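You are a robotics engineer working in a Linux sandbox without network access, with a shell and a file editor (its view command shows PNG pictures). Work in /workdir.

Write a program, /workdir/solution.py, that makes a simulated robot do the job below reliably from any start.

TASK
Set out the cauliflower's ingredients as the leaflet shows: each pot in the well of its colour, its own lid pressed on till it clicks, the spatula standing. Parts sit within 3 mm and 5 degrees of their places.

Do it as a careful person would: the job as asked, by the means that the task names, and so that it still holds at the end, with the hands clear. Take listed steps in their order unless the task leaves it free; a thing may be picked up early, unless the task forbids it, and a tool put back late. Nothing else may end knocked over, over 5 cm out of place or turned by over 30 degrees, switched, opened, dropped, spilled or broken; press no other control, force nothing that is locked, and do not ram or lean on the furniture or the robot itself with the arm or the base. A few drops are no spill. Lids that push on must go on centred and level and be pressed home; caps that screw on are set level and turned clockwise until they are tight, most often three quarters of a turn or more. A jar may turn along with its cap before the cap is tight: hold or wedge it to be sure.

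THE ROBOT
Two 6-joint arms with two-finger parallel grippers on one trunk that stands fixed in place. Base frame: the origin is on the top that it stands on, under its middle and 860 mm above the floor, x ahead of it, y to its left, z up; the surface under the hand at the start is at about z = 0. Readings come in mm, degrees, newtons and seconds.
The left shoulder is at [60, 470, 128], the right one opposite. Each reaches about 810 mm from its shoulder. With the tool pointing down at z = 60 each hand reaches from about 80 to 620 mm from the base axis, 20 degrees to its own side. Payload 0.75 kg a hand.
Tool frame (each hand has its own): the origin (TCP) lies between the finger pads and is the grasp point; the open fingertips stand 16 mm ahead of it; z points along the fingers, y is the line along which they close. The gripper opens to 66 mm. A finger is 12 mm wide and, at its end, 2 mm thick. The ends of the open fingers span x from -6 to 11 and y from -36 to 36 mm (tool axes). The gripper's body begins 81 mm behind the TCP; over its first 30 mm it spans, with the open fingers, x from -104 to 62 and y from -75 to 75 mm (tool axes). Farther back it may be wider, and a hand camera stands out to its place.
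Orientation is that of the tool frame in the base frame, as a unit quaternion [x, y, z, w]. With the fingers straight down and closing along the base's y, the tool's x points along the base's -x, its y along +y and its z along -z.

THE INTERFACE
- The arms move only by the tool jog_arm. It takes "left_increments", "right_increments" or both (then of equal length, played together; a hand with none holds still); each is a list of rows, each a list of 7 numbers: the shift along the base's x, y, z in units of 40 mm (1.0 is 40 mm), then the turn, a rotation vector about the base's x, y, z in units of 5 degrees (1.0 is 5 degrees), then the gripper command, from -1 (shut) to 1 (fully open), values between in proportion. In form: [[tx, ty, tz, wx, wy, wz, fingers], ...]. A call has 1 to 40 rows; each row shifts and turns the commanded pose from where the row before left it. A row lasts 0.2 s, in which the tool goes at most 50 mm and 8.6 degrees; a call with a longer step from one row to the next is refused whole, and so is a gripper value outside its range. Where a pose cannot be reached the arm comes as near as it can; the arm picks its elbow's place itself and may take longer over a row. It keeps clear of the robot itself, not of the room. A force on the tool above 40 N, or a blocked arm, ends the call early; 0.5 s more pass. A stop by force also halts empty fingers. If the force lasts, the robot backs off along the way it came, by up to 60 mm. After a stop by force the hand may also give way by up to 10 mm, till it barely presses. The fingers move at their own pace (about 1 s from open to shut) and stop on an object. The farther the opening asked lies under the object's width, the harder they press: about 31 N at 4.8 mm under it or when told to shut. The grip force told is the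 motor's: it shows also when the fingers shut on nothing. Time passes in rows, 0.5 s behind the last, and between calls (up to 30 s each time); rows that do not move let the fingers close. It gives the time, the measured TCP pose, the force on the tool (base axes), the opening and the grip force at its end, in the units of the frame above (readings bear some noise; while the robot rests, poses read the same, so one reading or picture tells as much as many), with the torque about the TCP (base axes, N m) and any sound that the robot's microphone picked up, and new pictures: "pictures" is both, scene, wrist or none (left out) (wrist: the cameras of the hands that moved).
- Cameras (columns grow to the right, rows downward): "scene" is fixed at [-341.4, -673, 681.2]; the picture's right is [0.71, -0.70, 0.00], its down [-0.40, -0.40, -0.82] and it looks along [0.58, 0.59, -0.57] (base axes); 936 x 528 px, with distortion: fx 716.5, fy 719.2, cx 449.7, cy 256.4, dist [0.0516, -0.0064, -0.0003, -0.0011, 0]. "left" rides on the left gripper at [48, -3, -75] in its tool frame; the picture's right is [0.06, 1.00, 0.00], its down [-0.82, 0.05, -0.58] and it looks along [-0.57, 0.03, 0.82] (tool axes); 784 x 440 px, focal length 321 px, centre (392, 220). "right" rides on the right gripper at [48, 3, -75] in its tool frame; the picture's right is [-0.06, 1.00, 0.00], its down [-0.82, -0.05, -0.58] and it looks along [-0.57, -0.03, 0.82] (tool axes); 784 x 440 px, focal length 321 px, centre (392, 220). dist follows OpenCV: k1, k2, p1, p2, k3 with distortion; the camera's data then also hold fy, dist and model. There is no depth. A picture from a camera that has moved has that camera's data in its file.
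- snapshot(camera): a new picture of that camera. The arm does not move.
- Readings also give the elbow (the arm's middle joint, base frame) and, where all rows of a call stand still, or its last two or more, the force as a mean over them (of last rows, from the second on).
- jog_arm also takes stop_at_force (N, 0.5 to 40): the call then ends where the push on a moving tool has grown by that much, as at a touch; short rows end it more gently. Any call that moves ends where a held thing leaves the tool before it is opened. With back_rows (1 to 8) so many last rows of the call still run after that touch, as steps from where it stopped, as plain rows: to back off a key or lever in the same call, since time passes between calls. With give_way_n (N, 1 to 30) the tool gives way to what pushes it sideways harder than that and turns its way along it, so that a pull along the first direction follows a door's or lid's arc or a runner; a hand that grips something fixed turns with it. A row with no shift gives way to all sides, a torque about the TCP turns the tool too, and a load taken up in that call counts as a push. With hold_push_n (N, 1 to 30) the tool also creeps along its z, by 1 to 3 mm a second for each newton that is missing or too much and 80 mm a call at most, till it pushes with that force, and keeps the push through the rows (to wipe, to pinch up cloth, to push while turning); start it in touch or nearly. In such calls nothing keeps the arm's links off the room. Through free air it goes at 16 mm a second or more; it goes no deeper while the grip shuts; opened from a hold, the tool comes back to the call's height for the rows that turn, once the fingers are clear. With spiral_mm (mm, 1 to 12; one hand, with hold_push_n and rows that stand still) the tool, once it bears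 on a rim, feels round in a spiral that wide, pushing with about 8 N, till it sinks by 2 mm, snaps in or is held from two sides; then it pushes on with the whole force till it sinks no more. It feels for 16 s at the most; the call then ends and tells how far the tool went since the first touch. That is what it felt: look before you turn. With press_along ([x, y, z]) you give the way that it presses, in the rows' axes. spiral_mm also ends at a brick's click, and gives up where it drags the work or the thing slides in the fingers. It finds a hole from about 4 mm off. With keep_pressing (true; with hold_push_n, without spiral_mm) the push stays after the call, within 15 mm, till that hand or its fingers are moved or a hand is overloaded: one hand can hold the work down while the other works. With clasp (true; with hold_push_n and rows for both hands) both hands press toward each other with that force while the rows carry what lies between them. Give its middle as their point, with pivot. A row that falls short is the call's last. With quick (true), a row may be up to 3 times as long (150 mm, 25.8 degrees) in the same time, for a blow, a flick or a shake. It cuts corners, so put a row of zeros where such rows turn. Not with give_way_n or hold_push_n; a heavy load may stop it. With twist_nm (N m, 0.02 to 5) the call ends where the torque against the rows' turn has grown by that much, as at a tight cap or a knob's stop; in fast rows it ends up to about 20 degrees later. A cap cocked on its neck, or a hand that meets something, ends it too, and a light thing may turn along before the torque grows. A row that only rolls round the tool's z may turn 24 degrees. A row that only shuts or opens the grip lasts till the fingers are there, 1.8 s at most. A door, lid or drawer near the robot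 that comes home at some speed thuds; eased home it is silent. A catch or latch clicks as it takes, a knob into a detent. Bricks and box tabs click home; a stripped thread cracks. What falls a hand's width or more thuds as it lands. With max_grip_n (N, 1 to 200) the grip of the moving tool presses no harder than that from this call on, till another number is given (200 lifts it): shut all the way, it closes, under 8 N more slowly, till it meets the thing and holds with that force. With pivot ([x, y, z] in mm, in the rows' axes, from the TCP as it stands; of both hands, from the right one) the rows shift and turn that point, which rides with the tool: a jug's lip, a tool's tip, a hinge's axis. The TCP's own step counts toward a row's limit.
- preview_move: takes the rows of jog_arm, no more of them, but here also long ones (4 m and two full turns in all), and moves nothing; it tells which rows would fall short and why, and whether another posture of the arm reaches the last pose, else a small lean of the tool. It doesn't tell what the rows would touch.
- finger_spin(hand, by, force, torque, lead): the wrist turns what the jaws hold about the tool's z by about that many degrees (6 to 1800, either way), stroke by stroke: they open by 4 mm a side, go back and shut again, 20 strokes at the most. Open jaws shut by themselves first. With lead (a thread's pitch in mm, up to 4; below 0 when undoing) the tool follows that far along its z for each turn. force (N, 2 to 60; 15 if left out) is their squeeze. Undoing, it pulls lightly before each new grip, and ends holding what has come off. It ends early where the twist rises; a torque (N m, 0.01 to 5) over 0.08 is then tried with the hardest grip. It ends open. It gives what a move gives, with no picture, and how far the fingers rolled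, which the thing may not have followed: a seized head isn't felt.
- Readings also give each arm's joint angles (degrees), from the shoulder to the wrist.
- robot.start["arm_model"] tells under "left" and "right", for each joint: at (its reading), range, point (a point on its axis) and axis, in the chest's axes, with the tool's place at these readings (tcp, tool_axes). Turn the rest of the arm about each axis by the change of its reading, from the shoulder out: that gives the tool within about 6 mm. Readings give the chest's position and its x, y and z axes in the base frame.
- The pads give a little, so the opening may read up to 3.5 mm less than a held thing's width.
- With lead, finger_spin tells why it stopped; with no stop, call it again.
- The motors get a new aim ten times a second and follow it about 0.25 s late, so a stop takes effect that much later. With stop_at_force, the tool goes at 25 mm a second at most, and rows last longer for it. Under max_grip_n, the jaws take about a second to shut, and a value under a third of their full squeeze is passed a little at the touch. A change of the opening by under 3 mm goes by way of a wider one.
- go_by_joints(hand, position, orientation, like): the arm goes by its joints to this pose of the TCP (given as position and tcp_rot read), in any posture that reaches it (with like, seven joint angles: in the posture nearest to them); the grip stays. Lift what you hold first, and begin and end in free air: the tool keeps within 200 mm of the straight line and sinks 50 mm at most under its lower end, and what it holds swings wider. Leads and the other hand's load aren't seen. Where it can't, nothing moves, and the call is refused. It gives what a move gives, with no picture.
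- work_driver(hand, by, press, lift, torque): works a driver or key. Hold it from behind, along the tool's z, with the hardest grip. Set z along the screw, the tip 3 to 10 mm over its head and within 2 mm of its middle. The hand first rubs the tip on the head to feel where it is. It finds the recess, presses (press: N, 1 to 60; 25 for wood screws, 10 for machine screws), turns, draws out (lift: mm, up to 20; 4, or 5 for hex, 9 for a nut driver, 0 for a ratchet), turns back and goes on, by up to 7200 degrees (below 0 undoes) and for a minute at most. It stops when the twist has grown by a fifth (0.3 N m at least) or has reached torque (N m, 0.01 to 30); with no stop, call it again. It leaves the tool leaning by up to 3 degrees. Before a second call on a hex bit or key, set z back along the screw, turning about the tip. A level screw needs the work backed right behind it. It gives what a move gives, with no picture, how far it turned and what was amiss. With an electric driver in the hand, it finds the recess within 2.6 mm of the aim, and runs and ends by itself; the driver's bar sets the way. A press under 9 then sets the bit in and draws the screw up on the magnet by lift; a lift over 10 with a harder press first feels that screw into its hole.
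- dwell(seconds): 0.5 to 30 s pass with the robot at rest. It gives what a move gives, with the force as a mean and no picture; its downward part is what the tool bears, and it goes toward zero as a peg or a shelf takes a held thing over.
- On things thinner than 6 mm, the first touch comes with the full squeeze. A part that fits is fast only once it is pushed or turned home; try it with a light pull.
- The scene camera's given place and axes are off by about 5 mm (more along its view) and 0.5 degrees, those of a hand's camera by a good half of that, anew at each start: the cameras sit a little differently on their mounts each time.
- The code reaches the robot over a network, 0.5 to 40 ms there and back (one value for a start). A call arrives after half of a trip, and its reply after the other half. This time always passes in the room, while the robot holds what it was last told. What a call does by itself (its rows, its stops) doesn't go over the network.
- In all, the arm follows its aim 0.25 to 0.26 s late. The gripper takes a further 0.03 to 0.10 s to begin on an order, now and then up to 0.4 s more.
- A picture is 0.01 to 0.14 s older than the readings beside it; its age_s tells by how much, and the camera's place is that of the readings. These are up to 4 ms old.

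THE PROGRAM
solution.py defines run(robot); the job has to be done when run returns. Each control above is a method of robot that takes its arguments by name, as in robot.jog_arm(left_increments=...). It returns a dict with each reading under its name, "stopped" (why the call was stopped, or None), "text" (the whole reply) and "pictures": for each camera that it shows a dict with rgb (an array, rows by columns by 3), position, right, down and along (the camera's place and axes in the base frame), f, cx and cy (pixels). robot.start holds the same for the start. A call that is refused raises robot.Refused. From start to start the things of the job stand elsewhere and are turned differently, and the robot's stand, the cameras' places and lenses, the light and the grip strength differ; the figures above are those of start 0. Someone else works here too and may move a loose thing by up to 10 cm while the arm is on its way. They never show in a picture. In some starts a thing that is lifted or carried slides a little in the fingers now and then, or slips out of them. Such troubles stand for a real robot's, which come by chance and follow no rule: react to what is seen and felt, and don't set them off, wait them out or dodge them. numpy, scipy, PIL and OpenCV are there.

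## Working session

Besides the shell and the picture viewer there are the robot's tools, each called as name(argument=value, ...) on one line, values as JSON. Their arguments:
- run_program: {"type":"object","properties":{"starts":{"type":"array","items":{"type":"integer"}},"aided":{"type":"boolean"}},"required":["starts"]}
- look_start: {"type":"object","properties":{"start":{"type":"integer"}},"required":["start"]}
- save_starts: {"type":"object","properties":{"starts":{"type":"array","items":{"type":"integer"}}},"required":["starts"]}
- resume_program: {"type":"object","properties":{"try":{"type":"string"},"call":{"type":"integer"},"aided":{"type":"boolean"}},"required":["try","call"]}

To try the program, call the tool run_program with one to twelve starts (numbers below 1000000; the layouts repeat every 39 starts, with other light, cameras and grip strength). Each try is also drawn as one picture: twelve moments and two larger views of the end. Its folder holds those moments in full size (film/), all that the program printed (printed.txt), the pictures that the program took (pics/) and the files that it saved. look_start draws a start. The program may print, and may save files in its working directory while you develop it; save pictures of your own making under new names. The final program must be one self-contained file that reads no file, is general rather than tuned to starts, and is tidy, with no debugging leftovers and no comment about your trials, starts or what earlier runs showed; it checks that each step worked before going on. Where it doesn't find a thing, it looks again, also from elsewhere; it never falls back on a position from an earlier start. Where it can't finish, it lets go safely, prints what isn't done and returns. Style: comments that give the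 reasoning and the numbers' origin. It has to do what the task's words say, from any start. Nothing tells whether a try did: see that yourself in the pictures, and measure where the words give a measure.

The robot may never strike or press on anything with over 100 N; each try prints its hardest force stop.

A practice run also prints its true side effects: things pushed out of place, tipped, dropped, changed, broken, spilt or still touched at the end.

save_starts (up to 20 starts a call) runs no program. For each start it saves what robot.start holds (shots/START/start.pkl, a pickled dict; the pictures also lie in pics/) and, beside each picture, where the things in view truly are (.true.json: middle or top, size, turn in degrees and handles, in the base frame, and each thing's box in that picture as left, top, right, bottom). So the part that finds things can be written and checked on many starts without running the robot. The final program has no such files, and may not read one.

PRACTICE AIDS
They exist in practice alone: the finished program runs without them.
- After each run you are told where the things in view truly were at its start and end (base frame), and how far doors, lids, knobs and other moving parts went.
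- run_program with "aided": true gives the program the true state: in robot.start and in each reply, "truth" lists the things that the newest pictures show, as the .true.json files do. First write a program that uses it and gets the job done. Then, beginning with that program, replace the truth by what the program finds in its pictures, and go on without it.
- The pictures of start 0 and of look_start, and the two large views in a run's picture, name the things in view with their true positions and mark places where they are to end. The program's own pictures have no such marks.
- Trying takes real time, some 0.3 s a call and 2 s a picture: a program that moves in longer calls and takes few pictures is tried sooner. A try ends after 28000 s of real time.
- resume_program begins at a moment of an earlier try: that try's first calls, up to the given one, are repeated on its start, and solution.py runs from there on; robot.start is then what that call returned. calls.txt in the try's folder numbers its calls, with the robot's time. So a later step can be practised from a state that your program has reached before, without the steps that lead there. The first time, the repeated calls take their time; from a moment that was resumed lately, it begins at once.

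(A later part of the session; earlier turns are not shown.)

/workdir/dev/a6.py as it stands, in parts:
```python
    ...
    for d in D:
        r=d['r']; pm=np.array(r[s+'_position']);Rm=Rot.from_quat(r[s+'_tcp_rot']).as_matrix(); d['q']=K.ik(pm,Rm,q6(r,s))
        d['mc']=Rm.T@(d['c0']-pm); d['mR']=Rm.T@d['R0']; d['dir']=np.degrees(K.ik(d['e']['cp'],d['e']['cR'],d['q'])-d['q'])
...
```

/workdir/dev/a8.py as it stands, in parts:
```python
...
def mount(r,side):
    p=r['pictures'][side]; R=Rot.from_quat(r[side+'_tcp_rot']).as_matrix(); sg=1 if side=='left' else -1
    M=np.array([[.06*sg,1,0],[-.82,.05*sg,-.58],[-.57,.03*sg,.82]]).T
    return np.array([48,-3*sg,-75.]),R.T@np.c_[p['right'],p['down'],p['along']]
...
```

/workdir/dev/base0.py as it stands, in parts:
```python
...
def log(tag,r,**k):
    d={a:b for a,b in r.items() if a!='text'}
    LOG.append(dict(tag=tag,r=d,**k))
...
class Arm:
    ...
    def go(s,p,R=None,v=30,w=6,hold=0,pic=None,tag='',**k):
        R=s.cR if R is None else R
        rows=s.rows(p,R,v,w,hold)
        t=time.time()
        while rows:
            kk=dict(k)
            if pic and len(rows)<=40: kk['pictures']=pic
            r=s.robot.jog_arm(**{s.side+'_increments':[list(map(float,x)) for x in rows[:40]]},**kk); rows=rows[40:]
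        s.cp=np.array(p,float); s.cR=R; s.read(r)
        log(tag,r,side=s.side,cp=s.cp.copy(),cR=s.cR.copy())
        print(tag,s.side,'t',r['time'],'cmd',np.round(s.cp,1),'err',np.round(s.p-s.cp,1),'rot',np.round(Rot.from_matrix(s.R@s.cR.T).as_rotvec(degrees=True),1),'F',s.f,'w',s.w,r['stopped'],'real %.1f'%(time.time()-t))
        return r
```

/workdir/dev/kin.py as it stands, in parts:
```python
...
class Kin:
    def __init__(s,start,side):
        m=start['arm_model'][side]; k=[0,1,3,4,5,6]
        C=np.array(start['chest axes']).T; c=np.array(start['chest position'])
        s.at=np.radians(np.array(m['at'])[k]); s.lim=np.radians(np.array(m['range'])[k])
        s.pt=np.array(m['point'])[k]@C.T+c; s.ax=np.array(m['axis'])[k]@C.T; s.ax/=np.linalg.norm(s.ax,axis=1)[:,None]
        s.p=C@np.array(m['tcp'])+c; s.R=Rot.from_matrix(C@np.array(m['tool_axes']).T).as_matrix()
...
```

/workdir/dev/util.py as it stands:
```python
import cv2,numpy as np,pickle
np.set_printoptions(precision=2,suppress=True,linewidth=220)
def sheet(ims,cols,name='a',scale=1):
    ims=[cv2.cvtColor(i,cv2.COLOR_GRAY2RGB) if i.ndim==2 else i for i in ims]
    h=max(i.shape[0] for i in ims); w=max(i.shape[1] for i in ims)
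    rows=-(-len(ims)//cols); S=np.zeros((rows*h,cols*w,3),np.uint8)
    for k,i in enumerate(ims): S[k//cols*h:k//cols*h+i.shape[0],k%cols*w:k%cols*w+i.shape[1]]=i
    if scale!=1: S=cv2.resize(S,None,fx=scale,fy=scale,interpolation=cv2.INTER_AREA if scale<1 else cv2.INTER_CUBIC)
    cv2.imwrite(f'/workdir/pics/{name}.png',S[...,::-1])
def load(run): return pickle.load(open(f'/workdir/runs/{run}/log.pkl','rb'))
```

```bash
mkdir -p /workdir/src; cd /workdir/src; cat > 10_base.py <<'E'
"""Sets out the ingredient block: seven pots into their wells, their lids on, the spatula in.

The arms are soft and read their pose some degrees wrong, while a pot has 0.8 mm of room in its
well. So each hand first calibrates itself on the block's coloured rings, and every pick and
placement is then measured with the hand's camera and corrected before anything is touched.

Units are mm and radians. Positions are in the station frame unless noted: its origin lies on the
table under the block's middle, x points to the leaflet and y along the rows, to the orange well.
"""
import cv2
import numpy as np

cv2.setNumThreads(1)

DEG = np.pi / 180
EX, EY, EZ = np.eye(3)

# The kit, measured in calibrated hand-camera pictures.
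BOARD = (130.0, 410.0, 12.0)        # half sizes in x and y, height of the top
BLOCK = (90.0, 155.0, 48.0)
WELLS = {                           # x, y, radius of what goes in
    "purple": (48, -116, 17), "teal": (48, -44, 22), "yellow": (48, 32, 22),
    "orange": (48, 112, 27), "green": (-40, -75, 17), "red": (-40, -4, 17),
    "blue": (-40, 75, 22), "pink": (-45, -132, 6)}
COLOURS = [c for c in WELLS if c != "pink"]     # the leaflet's order: back row, then front row
RING = (1.8, 5.6)                   # a well's painted ring, beyond the radius of what goes in
WELL_FLOOR = 30.0
POT_HEIGHT, POT_WALL = 40.0, 2.5
LID_HEIGHT, LID_DISC, LID_OVERHANG = 16.0, 9.0, 0.5     # a disc with a plug beneath it


class Trouble(Exception):
    """A step did not work; the caller looks again and tries anew."""


def unit(v):
    return v / (np.linalg.norm(v, axis=-1, keepdims=True) + 1e-12)


def length(v):
    return float(np.linalg.norm(v))


def cross(a, b):
    """np.cross without its overhead, which would dominate the many small fits."""
    return a[..., [1, 2, 0]] * b[..., [2, 0, 1]] - a[..., [2, 0, 1]] * b[..., [1, 2, 0]]


def angle(a, b):
    return float(np.arccos(np.clip(unit(a) @ unit(b), -1, 1)))


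def wrap(a):
    return (a + np.pi) % (2 * np.pi) - np.pi


def ramp(x, low, high):
    return np.clip((x - low) / (high - low), 0, 1)


def rotation(v):
    return cv2.Rodrigues(np.asarray(v, float))[0]


def rotvec(R):
    return cv2.Rodrigues(np.ascontiguousarray(R))[0].ravel()


def turn_onto(a, b):
    """The least rotation that takes direction a to direction b."""
    return rotation(unit(cross(a, b)) * angle(a, b))


def spokes(axis, count):
    """Evenly spread unit vectors square to the axis."""
    first = unit(cross(axis, EX if abs(axis[0]) < 0.8 else EY))
    a = np.arange(count)[:, None] * 2 * np.pi / count
    return np.cos(a) * first + np.sin(a) * cross(axis, first)


class Pose:
    """A rigid frame; @ chains frames or maps points out of the frame."""

    def __init__(self, p=(0, 0, 0), R=np.eye(3)):
        self.p, self.R = np.asarray(p, float), R

    def __matmul__(self, other):
        if isinstance(other, Pose):
            return Pose(self.p + self.R @ other.p, self.R @ other.R)
        return np.asarray(other, float) @ self.R.T + self.p

    def __add__(self, shift):
        return Pose(self.p + shift, self.R)

    @property
    def axis(self):
        return self.R[:, 2]

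    def inverse(self):
        return Pose(-self.R.T @ self.p, self.R.T)

    def nudged(self, step):
        """Shifted by step[:3] and turned about its own origin by step[3:]."""
        return Pose(self.p + step[:3], rotation(step[3:]) @ self.R)

    def step_to(self, other):
        return np.r_[other.p - self.p, rotvec(other.R @ self.R.T)]


def well_centre(colour, z=BLOCK[2]):
    return np.array([*WELLS[colour][:2], z], float)


def ground(point):
    """Height of the surface under a point: block, board or table."""
    for half_x, half_y, top in (BLOCK, BOARD):
        if abs(point[0]) < half_x and abs(point[1]) < half_y:
            return top
    return 0.0


E
cat > 20_vision.py <<'E'
# ---------------------------------------------------------------------------------- pictures

# Hue (degrees), its half range, and the least saturation, after white balance. Yellow and orange
# need a high saturation because the board and the walnut have the same hues.
PAINT = {"purple": (272, 26, 0.26), "teal": (182, 24, 0.30), "yellow": (54, 14, 0.48),
         "orange": (27, 12, 0.60), "green": (115, 35, 0.26), "red": (0, 14, 0.48),
         "blue": (222, 18, 0.36), "pink": (333, 20, 0.17)}
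# The rings' colours under neutral light, against which a camera's cast is measured.
NEUTRAL = {"purple": (123, 83, 166), "teal": (49, 139, 146), "green": (84, 153, 80),
           "blue": (58, 95, 182), "red": (184, 66, 62)}

# A finger in the tool frame, y counted outward from half the opening; triangulated from pictures
# of the open and the shut gripper. First its three clean silhouette edges, each with the side on
# which the background lies, then the corners of its blade and of its root.
FINGER_EDGES = [((9.1, 1.5, 15.5), (18.1, 22, -30), (1, 1, 1)),
                ((9.1, 0, 15.5), (-0.7, 0, 15.5), (0, -1, 0)),
                ((-0.7, 0, 15.5), (-17.6, 4.7, -30), (-1, -1, 0))]
FINGER_HULLS = [np.array(corners, float) for corners in (
    [(9.1, 0, 15.5), (9.1, 1.5, 15.5), (-0.7, 0, 15.5), (-0.7, 1.5, 15.5),
     (20.5, 4, -42), (20.5, 27.5, -42), (-28, 7, -58), (-28, 30, -58)],
    [(21, 4, -38), (21, 33, -38), (27, 4, -47), (27, 33, -47), (28, 4, -60), (28, 33, -60)])]


def paint_share(rgb, colour):
    """How surely (0 to 1) each pixel shows the given paint, a white label or a black finger."""
    hue, sat, value = cv2.split(cv2.cvtColor(rgb, cv2.COLOR_RGB2HSV))
    if colour == "white":
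        return ramp(sat, 0.32, 0.2) * ramp(value, 70, 110)
    if colour == "black":
        return ramp(value, 110, 70)
    middle, half, least = PAINT[colour]
    off = np.abs((hue - middle + 180) % 360 - 180)
    return (ramp(off, half + 4, half - 4) * ramp(sat, least - 0.07, least + 0.07)
            * ramp(sat * value, 14, 28))


class View:
    """A hand camera's picture with the camera's pose (axes: right, down, along)."""

    def __init__(self, picture, pose, balance):
        self.rgb = cv2.GaussianBlur(np.asarray(picture["rgb"], np.uint8), (0, 0), 0.6)
        self.focal, self.centre = picture["f"], np.array([picture["cx"], picture["cy"]])
        self.pose, self.balance = pose, balance
        self.clear = np.zeros(self.rgb.shape[:2], np.uint8)
        self.clear[4:-4, 4:-4] = 1

    def project(self, points):
        local = (points - self.pose.p) @ self.pose.R
        return local[..., :2] / np.maximum(local[..., 2:], 1.0) * self.focal + self.centre

    def scale(self, point):
        """Pixels per mm at a point."""
        return self.focal / max((point - self.pose.p) @ self.pose.axis, 1.0)

    def on_level(self, pixel, z):
        ray = self.pose.R @ np.r_[(pixel - self.centre) / self.focal, 1]
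        return self.pose.p + ray * (z - self.pose.p[2]) / min(ray[2], -0.05)

    def colours(self, pixels=None):
        rgb = self.rgb
        if pixels is not None:
            rgb = cv2.remap(rgb, pixels.astype(np.float32), None, cv2.INTER_LINEAR)
        return rgb * self.balance.astype(np.float32)

    def shows(self, pixels, mask=None):
        mask = self.clear if mask is None else mask
        column, row = np.clip(np.round(pixels), 0, np.array(mask.shape[::-1]) - 1).astype(int).T
        return mask[row, column] > 0

    def cover(self, mask, points, margin):
        """Blanks the convex body with these corners in the mask."""
        if np.min((points - self.pose.p) @ self.pose.axis) > 2:
            hull = cv2.convexHull(np.round(self.project(points)).astype(np.int32))
            cv2.fillConvexPoly(mask, hull, 0)
            cv2.polylines(mask, [hull], True, 0, 2 * margin + 1)

    def blobs(self, colour, mask):
        """Middle (pixels) and convex outline of each patch of a paint."""
        patch = ((paint_share(self.colours(), colour) > 0.5) & (mask > 0)).astype(np.uint8)
        patch = cv2.morphologyEx(patch, cv2.MORPH_CLOSE, np.ones((3, 3), np.uint8))
        for contour in cv2.findContours(patch, cv2.RETR_EXTERNAL, cv2.CHAIN_APPROX_SIMPLE)[0]:
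            hull = cv2.convexHull(contour)
            m = cv2.moments(hull)
            if m["m00"] > 60:
                yield np.array([m["m10"], m["m01"]]) / m["m00"], hull

    def edges(self, points, tangents, outward, colour, reach, mask=None):
        """Seeks the paint's border across each model edge point, within reach pixels.

        Gives for the points in view: the point, the offset's gradient by the point's position,
        the offset in pixels and the edge's quality (0 to 1).
        """
        pixels = self.project(points)
        seen = self.shows(pixels, mask)
        points, pixels, tangents, outward = (a[seen] for a in (points, pixels, tangents, outward))
        if not len(points):
            return points, points, np.zeros(0), np.zeros(0)
        normal = unit(self.project(points + 0.1 * tangents) - pixels)[:, ::-1] * [1, -1]
        side = np.sum(normal * (self.project(points + 0.1 * outward) - pixels), 1, keepdims=True)
        normal *= np.where(side < 0, -1, 1)
        steps = np.arange(-reach - 2.5, reach + 2.6, 0.5)
        rgb = self.colours(pixels[:, None] + normal[:, None] * steps[:, None])
        share = paint_share(rgb, colour)
        inside = np.maximum(share[:, :-8], share[:, 2:-6])
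        outside = np.minimum(share[:, 8:], share[:, 6:-2])
        jump = np.linalg.norm(rgb[:, 6:-2] - rgb[:, 2:-6], axis=2)
        border = np.clip(inside - 0.8 * outside, 0, 1)
        steps, each = steps[4:-4], np.arange(len(points))
        best = 1 + np.argmax((border * jump / (1 + (steps / (reach + 1)) ** 2))[:, 1:-1], 1)
        before, at, after = (jump[each, best + k] for k in (-1, 0, 1))
        peak = np.clip((after - before) / (2 * np.maximum(2 * at - before - after, 1e-3)), -1, 1)
        quality = ramp(border[each, best], 0.15, 0.6) * ramp(at, 8, 24)
        depth = np.maximum((points - self.pose.p) @ self.pose.axis, 1.0)
        slant = np.sum(normal * (pixels - self.centre), 1) / self.focal
        gradient = np.c_[normal, -slant] @ self.pose.R.T * (self.focal / depth)[:, None]
        return points, gradient, steps[best] + 0.5 * peak, quality


def robust_step(edges, pivot, spread, pull, reach):
    """One outlier-proof least-squares step of a rigid model towards its measured edges.

    spread is the expected error of each of the six coordinates and pull the step back to the
    expected pose. Gives the step and the information that the edges alone hold.
    """
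    points, gradient, offset, quality = (np.concatenate(a) for a in zip(*edges))
    J = np.hstack([gradient, cross(points - pivot, gradient)])
    prior, step = 1 / np.asarray(spread) ** 2, np.zeros(6)
    tolerance = max(0.6, reach / 4)
    for widen in (2, 1, 1):
        weight = quality / (1 + ((offset - J @ step) / (tolerance * widen)) ** 2) / tolerance ** 2
        information = (J.T * weight) @ J
        step = np.linalg.solve(information + np.diag(prior), J.T @ (weight * offset) + prior * pull)
    return step, information


def agreement(edges, tolerance=1.3):
    """For each edge point, how well (0 to 1) the picture bears it out."""
    return np.concatenate([quality * ramp(np.abs(offset), 1.6 * tolerance, 0.6 * tolerance)
                           for _, _, offset, quality in edges])


def fit_rings(view, spread, hidden=(), reaches=(8, 4, 2, 2)):
    """Fits the block's rings; hidden lists the corners of bodies that stand in the way.

    Gives the camera's pose, the information on it and the number of rings that fit well.
    """
    mask = view.clear.copy()
    for corners in hidden:
        view.cover(mask, corners, 4)
    expected, radial = view.pose, spokes(EZ, 48)

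    def measure(reach):
        return [view.edges(well_centre(c) + (WELLS[c][2] + RING[1]) * radial, cross(EZ, radial),
                           radial, c, reach, mask) for c in WELLS]

    for reach in reaches:
        # Moving the camera is the same as moving the block the opposite way about the camera.
        step, information = robust_step(measure(reach), view.pose.p, spread,
                                        -view.pose.step_to(expected), reach)
        view.pose = view.pose.nudged(-step)
    count = sum(min(1.0, agreement([e]).sum() / 30) for e in measure(2) if len(e[0]))
    fitted, view.pose = view.pose, expected
    return fitted, information, count


def find_block(view):
    """The camera's pose in the station frame, from a view whose own pose is only roughly level.

    Any two patches of different paints propose a place for the block; the proposal that meets
    most other patches is then made exact on the rings. None if no block is in the picture.
    """
    patches = []
    for colour in COLOURS:
        for middle, hull in view.blobs(colour, view.clear):
            point = view.on_level(middle, BLOCK[2])
            radius = np.sqrt(cv2.contourArea(hull) / np.pi) / view.scale(point)
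            if 0.55 < radius / (WELLS[colour][2] + RING[1]) < 1.4:
                patches.append((complex(*WELLS[colour][:2]), complex(*point[:2]), middle))
    wells, places = (np.array([p[k] for p in patches]) for k in (0, 1))
    best = (4, None)
    for i in range(len(patches)):
        for j in np.flatnonzero(wells[:i] != wells[i]):
            turn = (places[i] - places[j]) / (wells[i] - wells[j])
            miss = np.abs(places[i] + turn * (wells - wells[i]) - places)
            merit = np.sum(ramp(miss, 20, 8))
            if 0.8 < abs(turn) < 1.25 and merit > best[0]:
                best = (merit, np.flatnonzero(miss < 14))
    if best[1] is None:
        return None
    points = np.array([[wells[i].real, wells[i].imag, BLOCK[2]] for i in best[1]])
    matrix = np.array([[view.focal, 0, view.centre[0]], [0, view.focal, view.centre[1]], [0, 0, 1]])
    solved, turn, shift = cv2.solvePnP(points, np.array([patches[i][2] for i in best[1]]), matrix,
                                       None, flags=cv2.SOLVEPNP_SQPNP)
    if not solved:
        return None
    rough, view.pose = view.pose, Pose(shift.ravel(), rotation(turn.ravel())).inverse()
    pose, _, count = fit_rings(view, [30] * 3 + [0.1] * 3, reaches=(10, 8, 6, 4, 2, 2))
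    view.pose = rough
    return pose if count > 3.8 and pose.p[2] > BLOCK[2] else None


def colour_cast(view):
    """Channel gains that bring the rings in a well-placed view to their neutral colours."""
    ratios = []
    for colour, neutral in NEUTRAL.items():
        pixels = view.project(well_centre(colour) + (WELLS[colour][2] + np.mean(RING)) * spokes(EZ, 36))
        pixels = pixels[view.shows(pixels)]
        if len(pixels) > 12:
            seen = np.median(view.colours(pixels[None])[0], 0) / view.balance
            ratios.append(np.log(np.array(neutral) / np.maximum(seen, 1)))
    # Glare greys every ring; over rings of opposite hues that cancels, and the cast remains.
    if len(ratios) < 4:
        return None
    cast = np.mean(ratios, 0)
    return cast - cast.mean()


def fit_fingers(view, width):
    """Where the open fingers are in a view whose pose is given in the tool frame.

    Gives the camera's true place in the tool frame, or None if the edges do not fit.
    """
    share = np.linspace(0.1, 0.9, 14)[:, None]
    lines = [(((np.array(a) + share * np.subtract(b, a)) + [0, width / 2, 0]) * [1, side, 1],
              np.tile(unit(np.subtract(b, a)) * [1, side, 1], (len(share), 1)),
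              np.tile(np.multiply(out, [1, side, 1]), (len(share), 1)))
             for a, b, out in FINGER_EDGES for side in (-1, 1)]
    given = view.pose
    for reach in (36, 24, 12, 6, 3, 3):
        edges = [view.edges(*line, "black", reach) for line in lines]
        step, _ = robust_step(edges, view.pose.p, [6] * 3 + [1e-5] * 3,
                              -view.pose.step_to(given), reach)
        view.pose = view.pose + -step[:3]
    return view.pose.p if agreement(edges, 2.0).mean() > 0.5 else None


E
cat > 30_arm.py <<'E'
# -------------------------------------------------------------------------------------- arms

DOWN = np.diag([-1.0, 1.0, -1.0])   # fingers down, camera on the robot's side
FULL_OPENING = 66.0
# Half the dead band that friction gives each joint, from the readings' lag behind the commands.
FRICTION = np.array([0.25, 0.70, 0.55, 0.12, 0.15, 0.20]) * DEG
# Expected size of each calibration figure: six joint zeros, sag of shoulder and elbow, shift of
# the arm's base, shift and turn of the tool. The task's description gives their order.
CALIBRATION_SPREAD = np.r_[np.array([1, 1, 1, 2.5, 2.5, 2.5, 0.4, 0.4]) * DEG,
                           [1.0] * 3, [0.8] * 3, [0.4 * DEG] * 3]
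# What that model leaves unexplained in a camera's pose.
MODEL_SCATTER = np.r_[[0.35] * 3, [0.07 * DEG] * 3]


def about_z(a):
    c, s = np.cos(a), np.sin(a)
    return np.array([[c, -s, 0], [s, c, 0], [0, 0, 1]])


def about_y(a):
    c, s = np.cos(a), np.sin(a)
    return np.array([[c, 0, s], [0, 1, 0], [-s, 0, c]])


def quaternion_matrix(q):
    v, w = np.array(q[:3], float), q[3]
    return rotation(unit(v) * 2 * np.arctan2(length(v), w))


class Linkage:
    """An arm's nominal kinematics in the base frame: waist, shoulder, elbow and a ball wrist."""

    def __init__(self, start, side):
        model, used = start["arm_model"][side], [0, 1, 3, 4, 5, 6]     # the third joint is fixed
        at, point, axis = (np.array(model[key], float)[used] for key in ("at", "point", "axis"))
        self.limits = np.array(model["range"])[used] * DEG
        self.shoulder = point[1] + start["chest position"]
        upper, self.fore = point[2] - point[1], length(point[4] - point[2])
        self.upper, self.hand = length(upper), length(model["tcp"] - point[4])
        self.crank = np.arctan2(cross(EZ, upper) @ axis[1], upper[2]) - at[1] * DEG
        self.sense = np.sign([axis[0, 2], 1, 1, axis[3] @ (point[4] - point[2]), 1,
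                              axis[5] @ (model["tcp"] - point[4])])

    def forward(self, q):
        """The tool's pose, and a point and the direction of each joint's axis."""
        a = q * self.sense
        waist = about_z(a[0])
        elbow = self.shoulder + waist @ about_y(a[1] + self.crank)[:, 2] * self.upper
        fore = waist @ about_y(a[1] + a[2]) @ about_z(a[3])
        wrist = elbow + fore[:, 2] * self.fore
        R = fore @ about_y(a[4]) @ about_z(a[5])
        axes = np.array([EZ, waist[:, 1], waist[:, 1], fore[:, 2], fore[:, 1], R[:, 2]])
        return (Pose(wrist + R[:, 2] * self.hand, R),
                np.array([self.shoulder, self.shoulder, elbow, wrist, wrist, wrist]),
                axes * self.sense[:, None])

    def inverse(self, pose):
        """Joint angles with the elbow up, and by how much the wrist stays within reach."""
        w = pose.p - pose.axis * self.hand - self.shoulder
        spare = self.upper + self.fore - length(w)
        d = np.clip(length(w), 50, self.upper + self.fore - 0.01)
        waist, lean = np.arctan2(w[1], w[0]), np.arctan2(np.hypot(w[0], w[1]), w[2])
        gap = self.upper ** 2 - self.fore ** 2
        shoulder = lean - np.arccos((d * d + gap) / (2 * d * self.upper)) - self.crank
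        fore = lean + np.arccos((d * d - gap) / (2 * d * self.fore))
        M = (about_z(waist) @ about_y(fore)).T @ pose.R
        return self.sense * [waist, shoulder, fore - shoulder, np.arctan2(M[1, 2], M[0, 2]),
                             np.arccos(np.clip(M[2, 2], -1, 1)), np.arctan2(M[2, 1], -M[2, 0])], spare


class Calibration:
    """Where the robot stands in the station, and how each arm differs from its readings."""

    def __init__(self):
        self.base = Pose()
        self.arms, self.sightings = [], []

    def solve(self, rounds=1):
        """Least squares over all camera poses that the rings have given so far."""
        n = len(CALIBRATION_SPREAD)
        for _ in range(rounds):
            H = np.diag(np.r_[1e-6, 1e-6, 1e-2, np.tile(CALIBRATION_SPREAD ** -2, len(self.arms))])
            g = -H @ np.concatenate([np.zeros(3)] + [arm.figures for arm in self.arms])
            for arm, q, mount, seen, weight in self.sightings:
                camera, own = arm.camera_jacobian(q, mount)
                J, first = np.zeros((6, len(g))), 3 + n * self.arms.index(arm)
                J[0, 0] = J[1, 1] = 1
                J[:, 2] = np.r_[cross(EZ, camera.p - self.base.p), EZ]
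                J[:, first:first + n] = own
                miss = camera.step_to(seen)
                if rounds == 1:     # once roughly solved, a sighting far off is an outlier
                    weight = weight / (1 + miss @ weight @ miss / 30)
                H += J.T @ weight @ J
                g += J.T @ weight @ miss
            step = np.linalg.solve(H, g)
            self.base = self.base.nudged(np.r_[step[:2], 0, 0, 0, step[2]])
            for k, arm in enumerate(self.arms):
                arm.figures = arm.figures + step[3 + n * k:3 + n * (k + 1)]

    def add(self, arm, mount, seen, information, rounds=1):
        # Edge points are not independent of each other, hence the factor on their scatter.
        scatter = 4 * np.linalg.inv(information + 1e-6 * np.eye(6)) + np.diag(MODEL_SCATTER ** 2)
        self.sightings.append((arm, arm.q, mount, seen, np.linalg.inv(scatter)))
        self.solve(rounds)


class Arm:
    """One arm with its camera. It takes and gives true tool poses in the station frame."""

    def __init__(self, robot, side, calibration):
        self.robot, self.side, self.calibration = robot, side, calibration
        calibration.arms.append(self)
        self.linkage = Linkage(robot.start, side)
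        self.figures = np.zeros(len(CALIBRATION_SPREAD))
        self.camera_shift, self.balance = np.zeros(3), np.ones(3)
        self.local = np.zeros(6)            # what the last picture added to the calibrated pose
        self.opening = FULL_OPENING         # as commanded
        self.read(robot.start)
        self.reset_aim()

    def read(self, reply):
        self.reply = reply
        self.reading = Pose(reply[self.side + "_position"],
                            quaternion_matrix(reply[self.side + "_tcp_rot"]))
        self.q = self.linkage.inverse(self.reading)[0]
        self.width = reply[self.side + "_width"]
        self.force = self.calibration.base.R @ reply[self.side + "_force"]

    def reset_aim(self):
        """Takes the command to lie on the reading, as it does at the start and after a stop."""
        self.aim, self.aim_q = self.reading, self.q
        self.bias, self.drag = np.zeros(6), np.zeros(6)

    # ---- kinematics

    def levers(self, q):
        """The weight's levers on shoulder and elbow, each as a share of the link's length."""
        fore = np.sin(q[1] + q[2])
        return np.array([0, np.sin(q[1] + self.linkage.crank) + 0.6 * fore, fore, 0, 0, 0])

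    def joint_errors(self, q):
        return self.figures[:6] + self.levers(q) * np.r_[0, self.figures[6:8], 0, 0, 0]

    def ends(self):
        """The calibrated frames before the first joint and behind the last."""
        return (self.calibration.base @ Pose(self.figures[8:11]),
                Pose(self.figures[11:14], rotation(self.figures[14:17])))

    def pose_at(self, q):
        root, tool = self.ends()
        return root @ self.linkage.forward(q + self.joint_errors(q))[0] @ tool

    def joints_for(self, pose):
        root, tool = self.ends()
        q, spare = self.linkage.inverse(root.inverse() @ pose @ tool.inverse())
        return q - self.joint_errors(q), spare

    def camera_jacobian(self, q, mount):
        """The camera's pose, and its derivative by the calibration figures."""
        root, tool = self.ends()
        flange, points, axes = self.linkage.forward(q + self.joint_errors(q))
        flange, points, axes = root @ flange, root @ points, axes @ root.R.T
        camera = flange @ tool @ mount
        joints = np.hstack([cross(axes, camera.p - points), axes])
        zero = np.zeros((3, 3))
        return camera, np.vstack([
            joints, (joints * self.levers(q)[:, None])[1:3], np.hstack([root.R.T, zero]),
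            np.hstack([flange.R.T, zero]),
            np.hstack([cross(flange.R.T, camera.p - flange.p), flange.R.T])]).T

    @property
    def pose(self):
        return self.pose_at(self.q).nudged(self.local)

    @property
    def shoulder(self):
        return self.calibration.base @ self.linkage.shoulder

    def bearing(self, point):
        """Direction in which the arm stretches towards a point."""
        return np.arctan2(*(point - self.shoulder)[1::-1])

    def ease(self, pose):
        """How far (radians) the pose stays from joint limits and singularities; below 0: out."""
        q, spare = self.joints_for(pose)
        limits = self.linkage.limits
        return min(np.min(q - limits[:, 0]) - 4 * DEG, np.min(limits[:, 1] - q) - 4 * DEG,
                   q[4] - 18 * DEG, 125 * DEG - abs(q[3]), 110 * DEG - abs(q[0]),
                   (spare - 8) * DEG)

    # ---- moving

    def send(self, aims, picture=False, **options):
        """Plays commanded base-frame poses, one a row. Gives why it stopped early, or None."""
        rows, last = [], self.aim
        for aim in aims:
            step = last.step_to(aim)
            # A row takes 50 mm and 8.6 degrees at most, in units of 40 mm and 5 degrees.
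            count = int(max(length(step[:3]) / 48, length(step[3:]) / (8.3 * DEG))) + 1
            row = np.r_[step[:3] / 40, step[3:] / (5 * DEG)] / count
            rows += [row.tolist() + [2 * self.opening / FULL_OPENING - 1]] * count
            last = aim
        self.heard = ""
        for first in range(0, len(rows), 40):
            if picture and first + 40 >= len(rows):
                options["pictures"] = "wrist"
            self.read(self.robot.jog_arm(**{self.side + "_increments": rows[first:first + 40]},
                                         **options))
            self.heard += self.reply["text"].lower()
            if self.reply["stopped"]:
                self.reset_aim()
                return self.reply["stopped"]
        self.aim = last
        return None

    def follow(self, path, rest=1, free=True, picture=False, **options):
        """Takes the tool through true poses, one a row, and lets it rest for some rows.

        Each joint is commanded ahead by its friction, in the direction in which it last moved.
        After a move through free air, what still misses is learnt as a bias for the next one.
        """
        aims = []
        for pose in path:
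            q = self.joints_for(pose.nudged(-self.local))[0]
            self.drag = np.clip(self.drag + (q - self.aim_q) / (0.25 * DEG), -1, 1)
            self.aim_q = q
            aims.append(self.linkage.forward(q + FRICTION * self.drag + self.bias)[0])
        stopped = self.send(aims + aims[-1:] * rest, picture, **options)
        if free and not stopped:
            self.bias = self.bias + np.clip(self.aim_q - self.q, -1.5 * DEG, 1.5 * DEG)
        return stopped

    @property
    def goal(self):
        """The true pose that the arm was last told to take."""
        return self.pose_at(self.aim_q).nudged(self.local)

    def line(self, start, end, stride):
        step = start.step_to(end)
        count = int(max(length(step[:3]) / stride, length(step[3:]) / (stride * 0.25 * DEG))) + 1
        return [start.nudged(step * k / count) for k in range(1, count + 1)]

    def arc(self, start, end, stride):
        """A path that swings about the shoulder and turns the hand the way its wrist allows."""
        def polar(pose):
            bearing = self.bearing(pose.p - pose.axis * self.linkage.hand)
            heading = np.arctan2(-pose.R[0, 1], pose.R[1, 1])
            heading = bearing + wrap(heading - bearing)
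            return (np.array([self.bearing(pose.p), length((pose.p - self.shoulder)[:2]),
                              pose.p[2], heading]), about_z(-heading) @ pose.R)

        (a, lean), (b, last_lean) = polar(start), polar(end)
        turn = rotvec(last_lean @ lean.T)
        span = max(length([(b[0] - a[0]) * max(a[1], b[1]), b[1] - a[1], b[2] - a[2]]),
                   np.hypot(b[3] - a[3], length(turn)) / (0.17 * DEG))
        count = int(span / stride) + 1
        path = []
        for share in np.arange(1, count + 1) / count:
            bearing, radius, z, heading = a + share * (b - a)
            p = self.shoulder + radius * np.array([np.cos(bearing), np.sin(bearing), 0])
            path.append(Pose([p[0], p[1], z], about_z(heading) @ rotation(share * turn) @ lean))
        return path

    # ---- looking

    def mount(self, picture):
        """The camera's pose in the tool frame."""
        axes = np.column_stack([picture[key] for key in ("right", "down", "along")])
        u, _, v = np.linalg.svd(axes)
        return self.reading.inverse() @ Pose(picture["position"], u @ v) + self.camera_shift

    def view(self):
        """The picture of the last call, or a new one, placed by the calibration alone."""
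        if self.side not in self.reply["pictures"]:
            self.read(self.robot.snapshot(camera=self.side))
        picture = self.reply["pictures"][self.side]
        mount, hand = self.mount(picture), self.pose_at(self.q)
        view = View(picture, hand @ mount, self.balance)
        view.mount = mount
        for side in (-1, 1):
            for hull in FINGER_HULLS:
                view.cover(view.clear, hand @ ((hull + [0, self.width / 2, 0]) * [1, side, 1]), 4)
        return view


E
cd ../dev; cat > t1.py <<'E'
import sys,time; from util import *
for f in('10_base','20_vision','30_arm'): exec(open(f'../src/{f}.py').read())
class R: pass
for run,B in(('0',(270,0)),('1',(320,50)),('5',(320,-50))):
    L=load('005_start'+run); rb=R(); rb.start=L[0]['r']; cal=Calibration(); A={s:Arm(rb,s,cal) for s in('left','right')}
    for s,a in A.items():
        E=[e for e in L[1:] if e['side']==s and s in e['r']['pictures'] and e['tag'] in('cal','fr')]
        a.read(E[0]['r']); p=dict(E[0]['r']['pictures'][s]); m=a.mount(p); p['rgb']=np.mean([e['r']['pictures'][s]['rgb'] for e in E[:5]],0)
        c=fit_fingers(View(p,m,np.ones(3)),a.width); a.camera_shift=c-m.p
        errs=[];casts=[];t=time.time()
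        for k,e in enumerate(E):
            a.read(e['r']); v=a.view()
            if k<2:
                pose=find_block(v)
                if pose is None: print('no block'); continue
                if not cal.sightings:
                    T=pose@v.pose.inverse(); yaw=np.arctan2(T.R[1,0],T.R[0,0]); cal.base=Pose([*(pose.p-about_z(yaw)@v.pose.p)[:2],0],about_z(yaw))
                v.pose=pose
            pose,info,n=fit_rings(v,[5]*3+[.02]*3,reaches=(14,8,4,2,2) if k<5 else (8,4,2,2))
            if k>=5:
                h=a.pose_at(a.q); errs.append((pose@v.mount.inverse()).p-h.p)
            if n>2.5: cal.add(a,v.mount,pose,info,3 if k<4 else 1)
            v.pose=pose; c=colour_cast(v)
            if c is not None: casts.append(c)
        print(run,s,'shift',a.camera_shift,'pred tcp err',np.sqrt(np.mean(np.square(errs),0)),np.abs(errs).max(0),'t %.2f'%((time.time()-t)/len(E)),'cast',np.mean(casts,0),np.std(casts,0))
        print('    ',a.figures[:8]/DEG,a.figures[8:14],a.figures[14:]/DEG)
    print(cal.base.inverse().p,B,rotvec(cal.base.R)/DEG)
E
python3 t1.py
```

```text
0 left shift [0.64 2.73 0.27] pred tcp err [0.2  0.21 0.29] [0.34 0.37 0.61] t 0.03 cast [-0.07  0.    0.07] [0.02 0.01 0.02]
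     [-0.    0.54 -0.43 -2.85 -0.36  0.99 -0.02  0.  ] [ 0.   -0.   -0.11 -0.51 -0.26  0.55] [-0.06 -0.27 -0.03]
0 right shift [ 0.22  2.31 -2.18] pred tcp err [0.16 0.28 0.19] [0.33 0.72 0.43] t 0.03 cast [ 0.03 -0.02 -0.01] [0.01 0.   0.01]
     [-0.73  0.06  0.05  2.76 -1.78  0.42  0.03 -0.03] [ 0.08 -0.1   0.22 -0.55 -0.67 -0.24] [-0.15 -0.11  0.01]
[274.77   2.6    0.  ] (270, 0) [ 0.    0.   -0.28]
1 left shift [ 0.31 -2.89  2.05] pred tcp err [0.24 0.29 0.2 ] [0.49 0.57 0.36] t 0.02 cast [-0.04  0.    0.04] [0.02 0.02 0.02]
     [-0.   -0.05  0.32  0.67 -2.21 -0.51  0.07 -0.01] [ 0.   -0.    0.28 -0.39 -0.26  0.31] [0.07 0.11 0.01]
no block
1 right shift [0.95 1.17 0.06] pred tcp err [0.31 0.26 0.16] [0.8  0.41 0.36] t 0.02 cast [-0.01  0.    0.01] [0.02 0.   0.01]
     [-0.45  0.32 -0.1  -0.9   1.72  4.55 -0.1   0.08] [ 0.05 -0.    0.01 -1.2   0.33  0.33] [0.12 0.03 0.12]
[320.91  46.47   0.  ] (320, 50) [0.  0.  0.7]
5 left shift [-4.24  0.15  6.08] pred tcp err [0.38 0.33 0.3 ] [0.68 0.74 0.61] t 0.02 cast [-0.13 -0.    0.14] [0.01 0.01 0.02]
     [-0.    0.12 -0.16  1.88  0.55 -1.07 -0.17  0.09] [ 0.   -0.    0.11 -0.47 -0.25  0.49] [-0.02 -0.03  0.03]
no block
5 right shift [0.29 2.6  3.61] pred tcp err [0.25 0.26 0.16] [0.53 0.57 0.32] t 0.02 cast [-0.04 -0.01  0.05] [0.01 0.01 0.01]
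     [-0.68 -0.21  0.39  2.41 -0.38 -3.37  0.05  0.03] [ 0.   -0.93  0.33 -0.25 -0.24  0.35] [-0.04  0.09 -0.09]
[317.84 -49.41   0.  ] (320, -50) [ 0.    0.   -0.11]
```

```bash
cd /workdir/dev; cat > t2.py <<'E'
import sys,time; from util import *
for f in('10_base','20_vision','30_arm'): exec(open(f'../src/{f}.py').read())
from scipy.optimize import minimize
class R: pass
L=load('005_start0'); rb=R(); rb.start=L[0]['r']; cal=Calibration(); A={s:Arm(rb,s,cal) for s in('left','right')}
cal.base=Pose([-270,0,0]); V=[]
for s,a in A.items():
    E=[e for e in L[1:] if e['side']==s and s in e['r']['pictures'] and e['tag'] in('cal','fr')]
    a.read(E[0]['r']); p=dict(E[0]['r']['pictures'][s]); m=a.mount(p); p['rgb']=np.mean([e['r']['pictures'][s]['rgb'] for e in E[:5]],0)
    a.camera_shift=fit_fingers(View(p,m,np.ones(3)),a.width)-m.p
    for k,e in enumerate(E):
        a.read(e['r']); v=a.view()
        if k<2: v.pose=find_block(v)
        pose,info,n=fit_rings(v,[5]*3+[.02]*3,reaches=(14,8,4,2,2)); cal.add(a,v.mount,pose,info,3 if k<4 else 1); v.pose=pose; V.append(v)
L=load('004_start0'); W={}
for e in L[1:]:
    if e['side'] in e['r']['pictures']: a=A[e['side']]; a.read(e['r']); W[e['tag']]=a.view()
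def top(v,c,r,name):
    sp=spokes(EZ,90); rs=np.arange(r-12,r+2,.125)
    def prof(x):
        P=np.array([x[0],x[1],c[2]])+rs[:,None,None]*sp; u=v.project(P); ok=v.shows(u[-1]); return v.colours(u)[:,ok].mean(1)
    o=minimize(lambda x:-np.sum(np.gradient(prof(x),axis=0)**2),c[:2],method='Nelder-Mead',options=dict(initial_simplex=np.array(c[:2])+[[-2,-2],[3,0],[0,3]]))
    g=np.linalg.norm(np.gradient(prof(o.x),axis=0),axis=1); c=np.r_[o.x,c[2]]
    print(name,c,[(float(rs[i]),round(float(g[i]),1)) for i in range(1,len(rs)-1) if g[i]>g[i-1] and g[i]>=g[i+1] and g[i]>.8])
    d=v.pose.p-c; a0=np.arctan2(d[1],d[0]); an=a0+np.linspace(-1,1,200); zs=np.arange(3,-45,-.15)
    P=c+r*np.c_[np.cos(an),np.sin(an),0*an][None]+zs[:,None,None]*EZ; S=v.colours(v.project(P))
    g=np.linalg.norm(np.gradient(S[:,60:140].mean(1),axis=0),axis=1); print('   side',[(round(float(zs[i]),1),round(float(g[i]),1)) for i in range(1,len(zs)-1) if g[i]>g[i-1] and g[i]>=g[i+1] and g[i]>.7])
    return S.astype(np.uint8)
o=[top(W['r1'],[-14,-210,28],27.5,'oralid'),top(W['r1'],[-64,-285,28],22.5,'teallid'),top(W['r1'],[83,-297,28],22.5,'bluelid'),top(W['r0'],[-122,-88,28],17.5,'greenlid'),top(W['l3'],[-22,223,52],22,'bluepot'),top(W['l3'],[56,204,52],27,'orapot')]
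# floor depth of the wells
for c in('blue','yellow','red'):
    zs=np.arange(15,40,.25); tot=np.zeros(len(zs))
    for v in V:
        d=well_centre(c)-v.pose.p; a=np.arctan2(d[1],d[0])+np.linspace(-.5,.5,12)
        if not .35<length(d[:2])/-d[2]<1: continue
        u=v.project(well_centre(c,0)+(WELLS[c][2]+.8)*np.c_[np.cos(a),np.sin(a),0*a][None]+zs[:,None,None]*EZ)
        if v.shows(u[0]).all(): tot+=np.linalg.norm(np.gradient(v.colours(u).mean(1),axis=0),axis=1)
    print(c,zs[tot.argmax()])
sheet(o,6,scale=1.2)
E
python3 t2.py
```

```text
oralid [ -14.29 -209.7    28.  ] [(15.875, 2.3), (19.875, 31.8), (26.5, 4.6)]
   side [(-0.9, 2.8), (-9.3, 2.7), (-9.6, 2.7)]
teallid [ -63.91 -284.36   28.  ] [(10.75, 2.0), (11.25, 1.5), (12.0, 1.0), (12.875, 1.8), (16.25, 33.0), (21.5, 8.3), (22.0, 7.9)]
   side [(2.0, 14.0), (-1.0, 7.1), (-10.0, 5.2), (-12.7, 1.3), (-13.2, 1.5), (-13.9, 1.6), (-14.4, 1.6), (-15.0, 1.7), (-15.6, 1.9), (-16.0, 1.9), (-17.1, 1.8), (-17.5, 1.8), (-17.8, 1.8), (-18.3, 1.8), (-18.7, 1.8), (-19.0, 1.8), (-19.5, 1.7), (-19.8, 1.7), (-20.5, 1.7), (-21.0, 1.5), (-21.4, 1.5), (-21.9, 1.5), (-22.3, 1.5), (-22.8, 1.4), (-23.4, 1.4), (-23.8, 1.4), (-24.7, 1.2), (-25.2, 1.3), (-25.6, 1.2), (-26.2, 1.1), (-27.0, 1.0), (-27.4, 1.0), (-28.0, 1.0), (-28.6, 1.0), (-29.2, 1.0), (-29.7, 1.0), (-30.1, 1.0), (-30.6, 1.0), (-30.9, 1.0), (-31.2, 1.0), (-31.8, 0.9), (-32.2, 0.9), (-32.7, 0.9), (-33.3, 0.9), (-33.9, 0.9), (-34.3, 0.9), (-34.6, 0.8), (-35.1, 0.8), (-35.4, 0.8), (-35.8, 0.8), (-36.3, 0.7), (-36.7, 0.7)]
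bluelid [  82.38 -296.4    28.  ] [(10.75, 3.1), (16.375, 20.3), (21.625, 3.9), (23.0, 2.7), (23.625, 2.6), (24.0, 2.7)]
   side [(0.2, 3.4), (-1.2, 10.7), (-10.2, 11.6), (-11.7, 8.4), (-14.8, 8.3), (-15.6, 9.9), (-19.9, 1.5), (-23.1, 0.9)]
greenlid [-124.  -90.   28.] []
   side []
bluepot [-22.19 222.96  52.  ] [(10.25, 1.2), (10.625, 1.2), (11.625, 3.0), (12.375, 2.3), (13.125, 2.3), (14.375, 1.5), (15.375, 1.1), (15.75, 1.4), (17.375, 1.0), (17.625, 1.0), (19.0, 11.0), (19.75, 7.0), (21.875, 17.7)]
   side [(0.5, 7.6), (-36.1, 0.9), (-36.6, 1.1), (-37.8, 1.6), (-38.1, 1.5), (-39.7, 0.9), (-40.2, 0.8)]
orapot [ 55.32 203.52  52.  ] [(20.0, 0.9), (22.625, 1.0), (24.125, 6.7), (25.25, 2.6), (27.0, 5.6)]
   side [(2.4, 6.7), (0.2, 7.1), (-37.8, 5.5), (-42.6, 1.4), (-43.0, 1.3), (-43.8, 1.1)]
blue 30.75
yellow 31.0
red 30.75/workdir/dev/t2.py:21: RuntimeWarning: Mean of empty slice.
  P=np.array([x[0],x[1],c[2]])+rs[:,None,None]*sp; u=v.project(P); ok=v.shows(u[-1]); return v.colours(u)[:,ok].mean(1)
numpy/_core/_methods.py:136: RuntimeWarning: invalid value encountered in divide
  ret = um.true_divide(
```

View /workdir/pics/a.png

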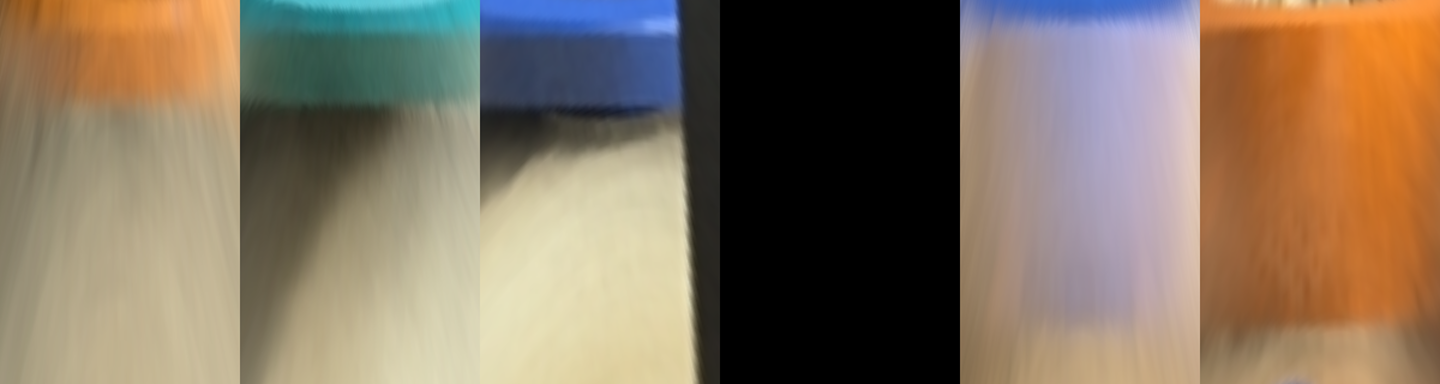

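```bash
cd /workdir/dev; cat > t3.py <<'E'
from util import *
for f in('10_base','20_vision','30_arm'): exec(open(f'../src/{f}.py').read())
seen=set()
for run,B in(('0',(270,0)),('1',(320,50)),('5',(320,-50))):
    for e in load('005_start'+run):
        for t in e['r'].get('truth',[]):
            if not t['name'].endswith(('pot','lid')) or 'steel' in t['name']:
                if t['name'] not in seen: seen.add(t['name']); print(t['name'],np.array(t.get('centre',t.get('top',[0,0,0])))-[*B,0],{k:v for k,v in t.items() if k not in('name','centre','box')})
out=[]
for s,B in((1,(320,50)),(0,(270,0)),(4,(320,50)),(5,(320,-50))):
    p=pickle.load(open(f'../shots/{s}/start.pkl','rb'))['pictures']['scene']; im=p['rgb'].copy()
    R=np.c_[p['right'],p['down'],p['along']]; K=np.array([[p['f'],0,p['cx']],[0,p['fy'],p['cy']],[0,0,1]])
    def draw(P,col=(255,0,255)):
        u=cv2.projectPoints((np.array(P,float)+[*B,0]-p['position'])@R,np.zeros(3),np.zeros(3),K,p['dist'])[0]
        cv2.polylines(im,[np.round(u).astype(np.int32)],True,col,1)
    def cyl(c,r,z0,z1):
        for z in(z0,z1): draw(np.array([*c,z])+r*spokes(EZ,40))
    def box(c,h,z0,z1):
        for z in(z0,z1): draw([[c[0]+a*h[0],c[1]+b*h[1],z] for a,b in((1,1),(1,-1),(-1,-1),(-1,1))],(0,255,0))
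    cyl((115,635),128,70,210); box((115,635),(145,135),0,70); box((115,490),(48,28),165,195); cyl((105,-535),81,0,78)
    cyl((-B[0],-B[1]),48,0,45); cyl((-B[0],-B[1]),48,45,90)
    for sg in(1,-1): cyl((60-B[0],sg*470-B[1]),110,0,20); cyl((60-B[0],sg*470-B[1]),65,20,150)
    draw([[193.5,-210,0],[193.5,210,0],[328,210,265],[328,-210,265]],(255,0,0))
    out.append(im)
sheet(out,2,scale=.9)
E
python3 t3.py
```

```text
pink mini spatula [  85. -370.   75.] {'size': [26.0, 12.0, 125.0], 'yaw': -90.0, 'tilt': 0, 'foot_top_z': [12.0, 137.0]}
small mixing bowl [ 105. -535.   39.] {'size': [161.0, 159.0, 78.0], 'yaw': -90.0, 'tilt': 0, 'foot_top_z': [0.0, 78.0]}
steel pot [115. 635. 139.] {'size': [360.0, 248.0, 129.0], 'yaw': -90.0, 'tilt': 0, 'foot_top_z': [74.0, 203.0], 'handles': [[385.0, 802.0, 184.0], [385.0, 468.0, 184.0]]}
walnut prep block [ 0.  0. 30.] {'size': [310.0, 180.0, 36.0], 'yaw': -90.0, 'tilt': 0, 'foot_top_z': [12.0, 48.0]}
ingredient board [ 0.  0. 17.] {'size': [820.0, 260.0, 34.0], 'yaw': -90.0, 'tilt': 0, 'foot_top_z': [0.0, 34.0]}
teaspoon [ -45. -530.    7.] {'size': [140.0, 29.0, 14.0], 'yaw': -86.0, 'tilt': 0, 'foot_top_z': [0.0, 14.0], 'handles': [[273.0, -461.0, 7.0]]}
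hot plate dial [-26. 605.  32.] {'handles': [[292.0, 655.0, 32.0]], 'moves': 'turns', 'axis': [-1.0, 0.0, 0.0], 'pivot': [304.0, 655.0, 32.0], 'now': -0.0, 'shut_open': [0.0, -240.0]}
ingredient leaflet [299.  -3. 133.] {'size': [420.0, 193.0, 265.0], 'yaw': -88.0, 'tilt': 0, 'foot_top_z': [0.0, 265.0]}
```

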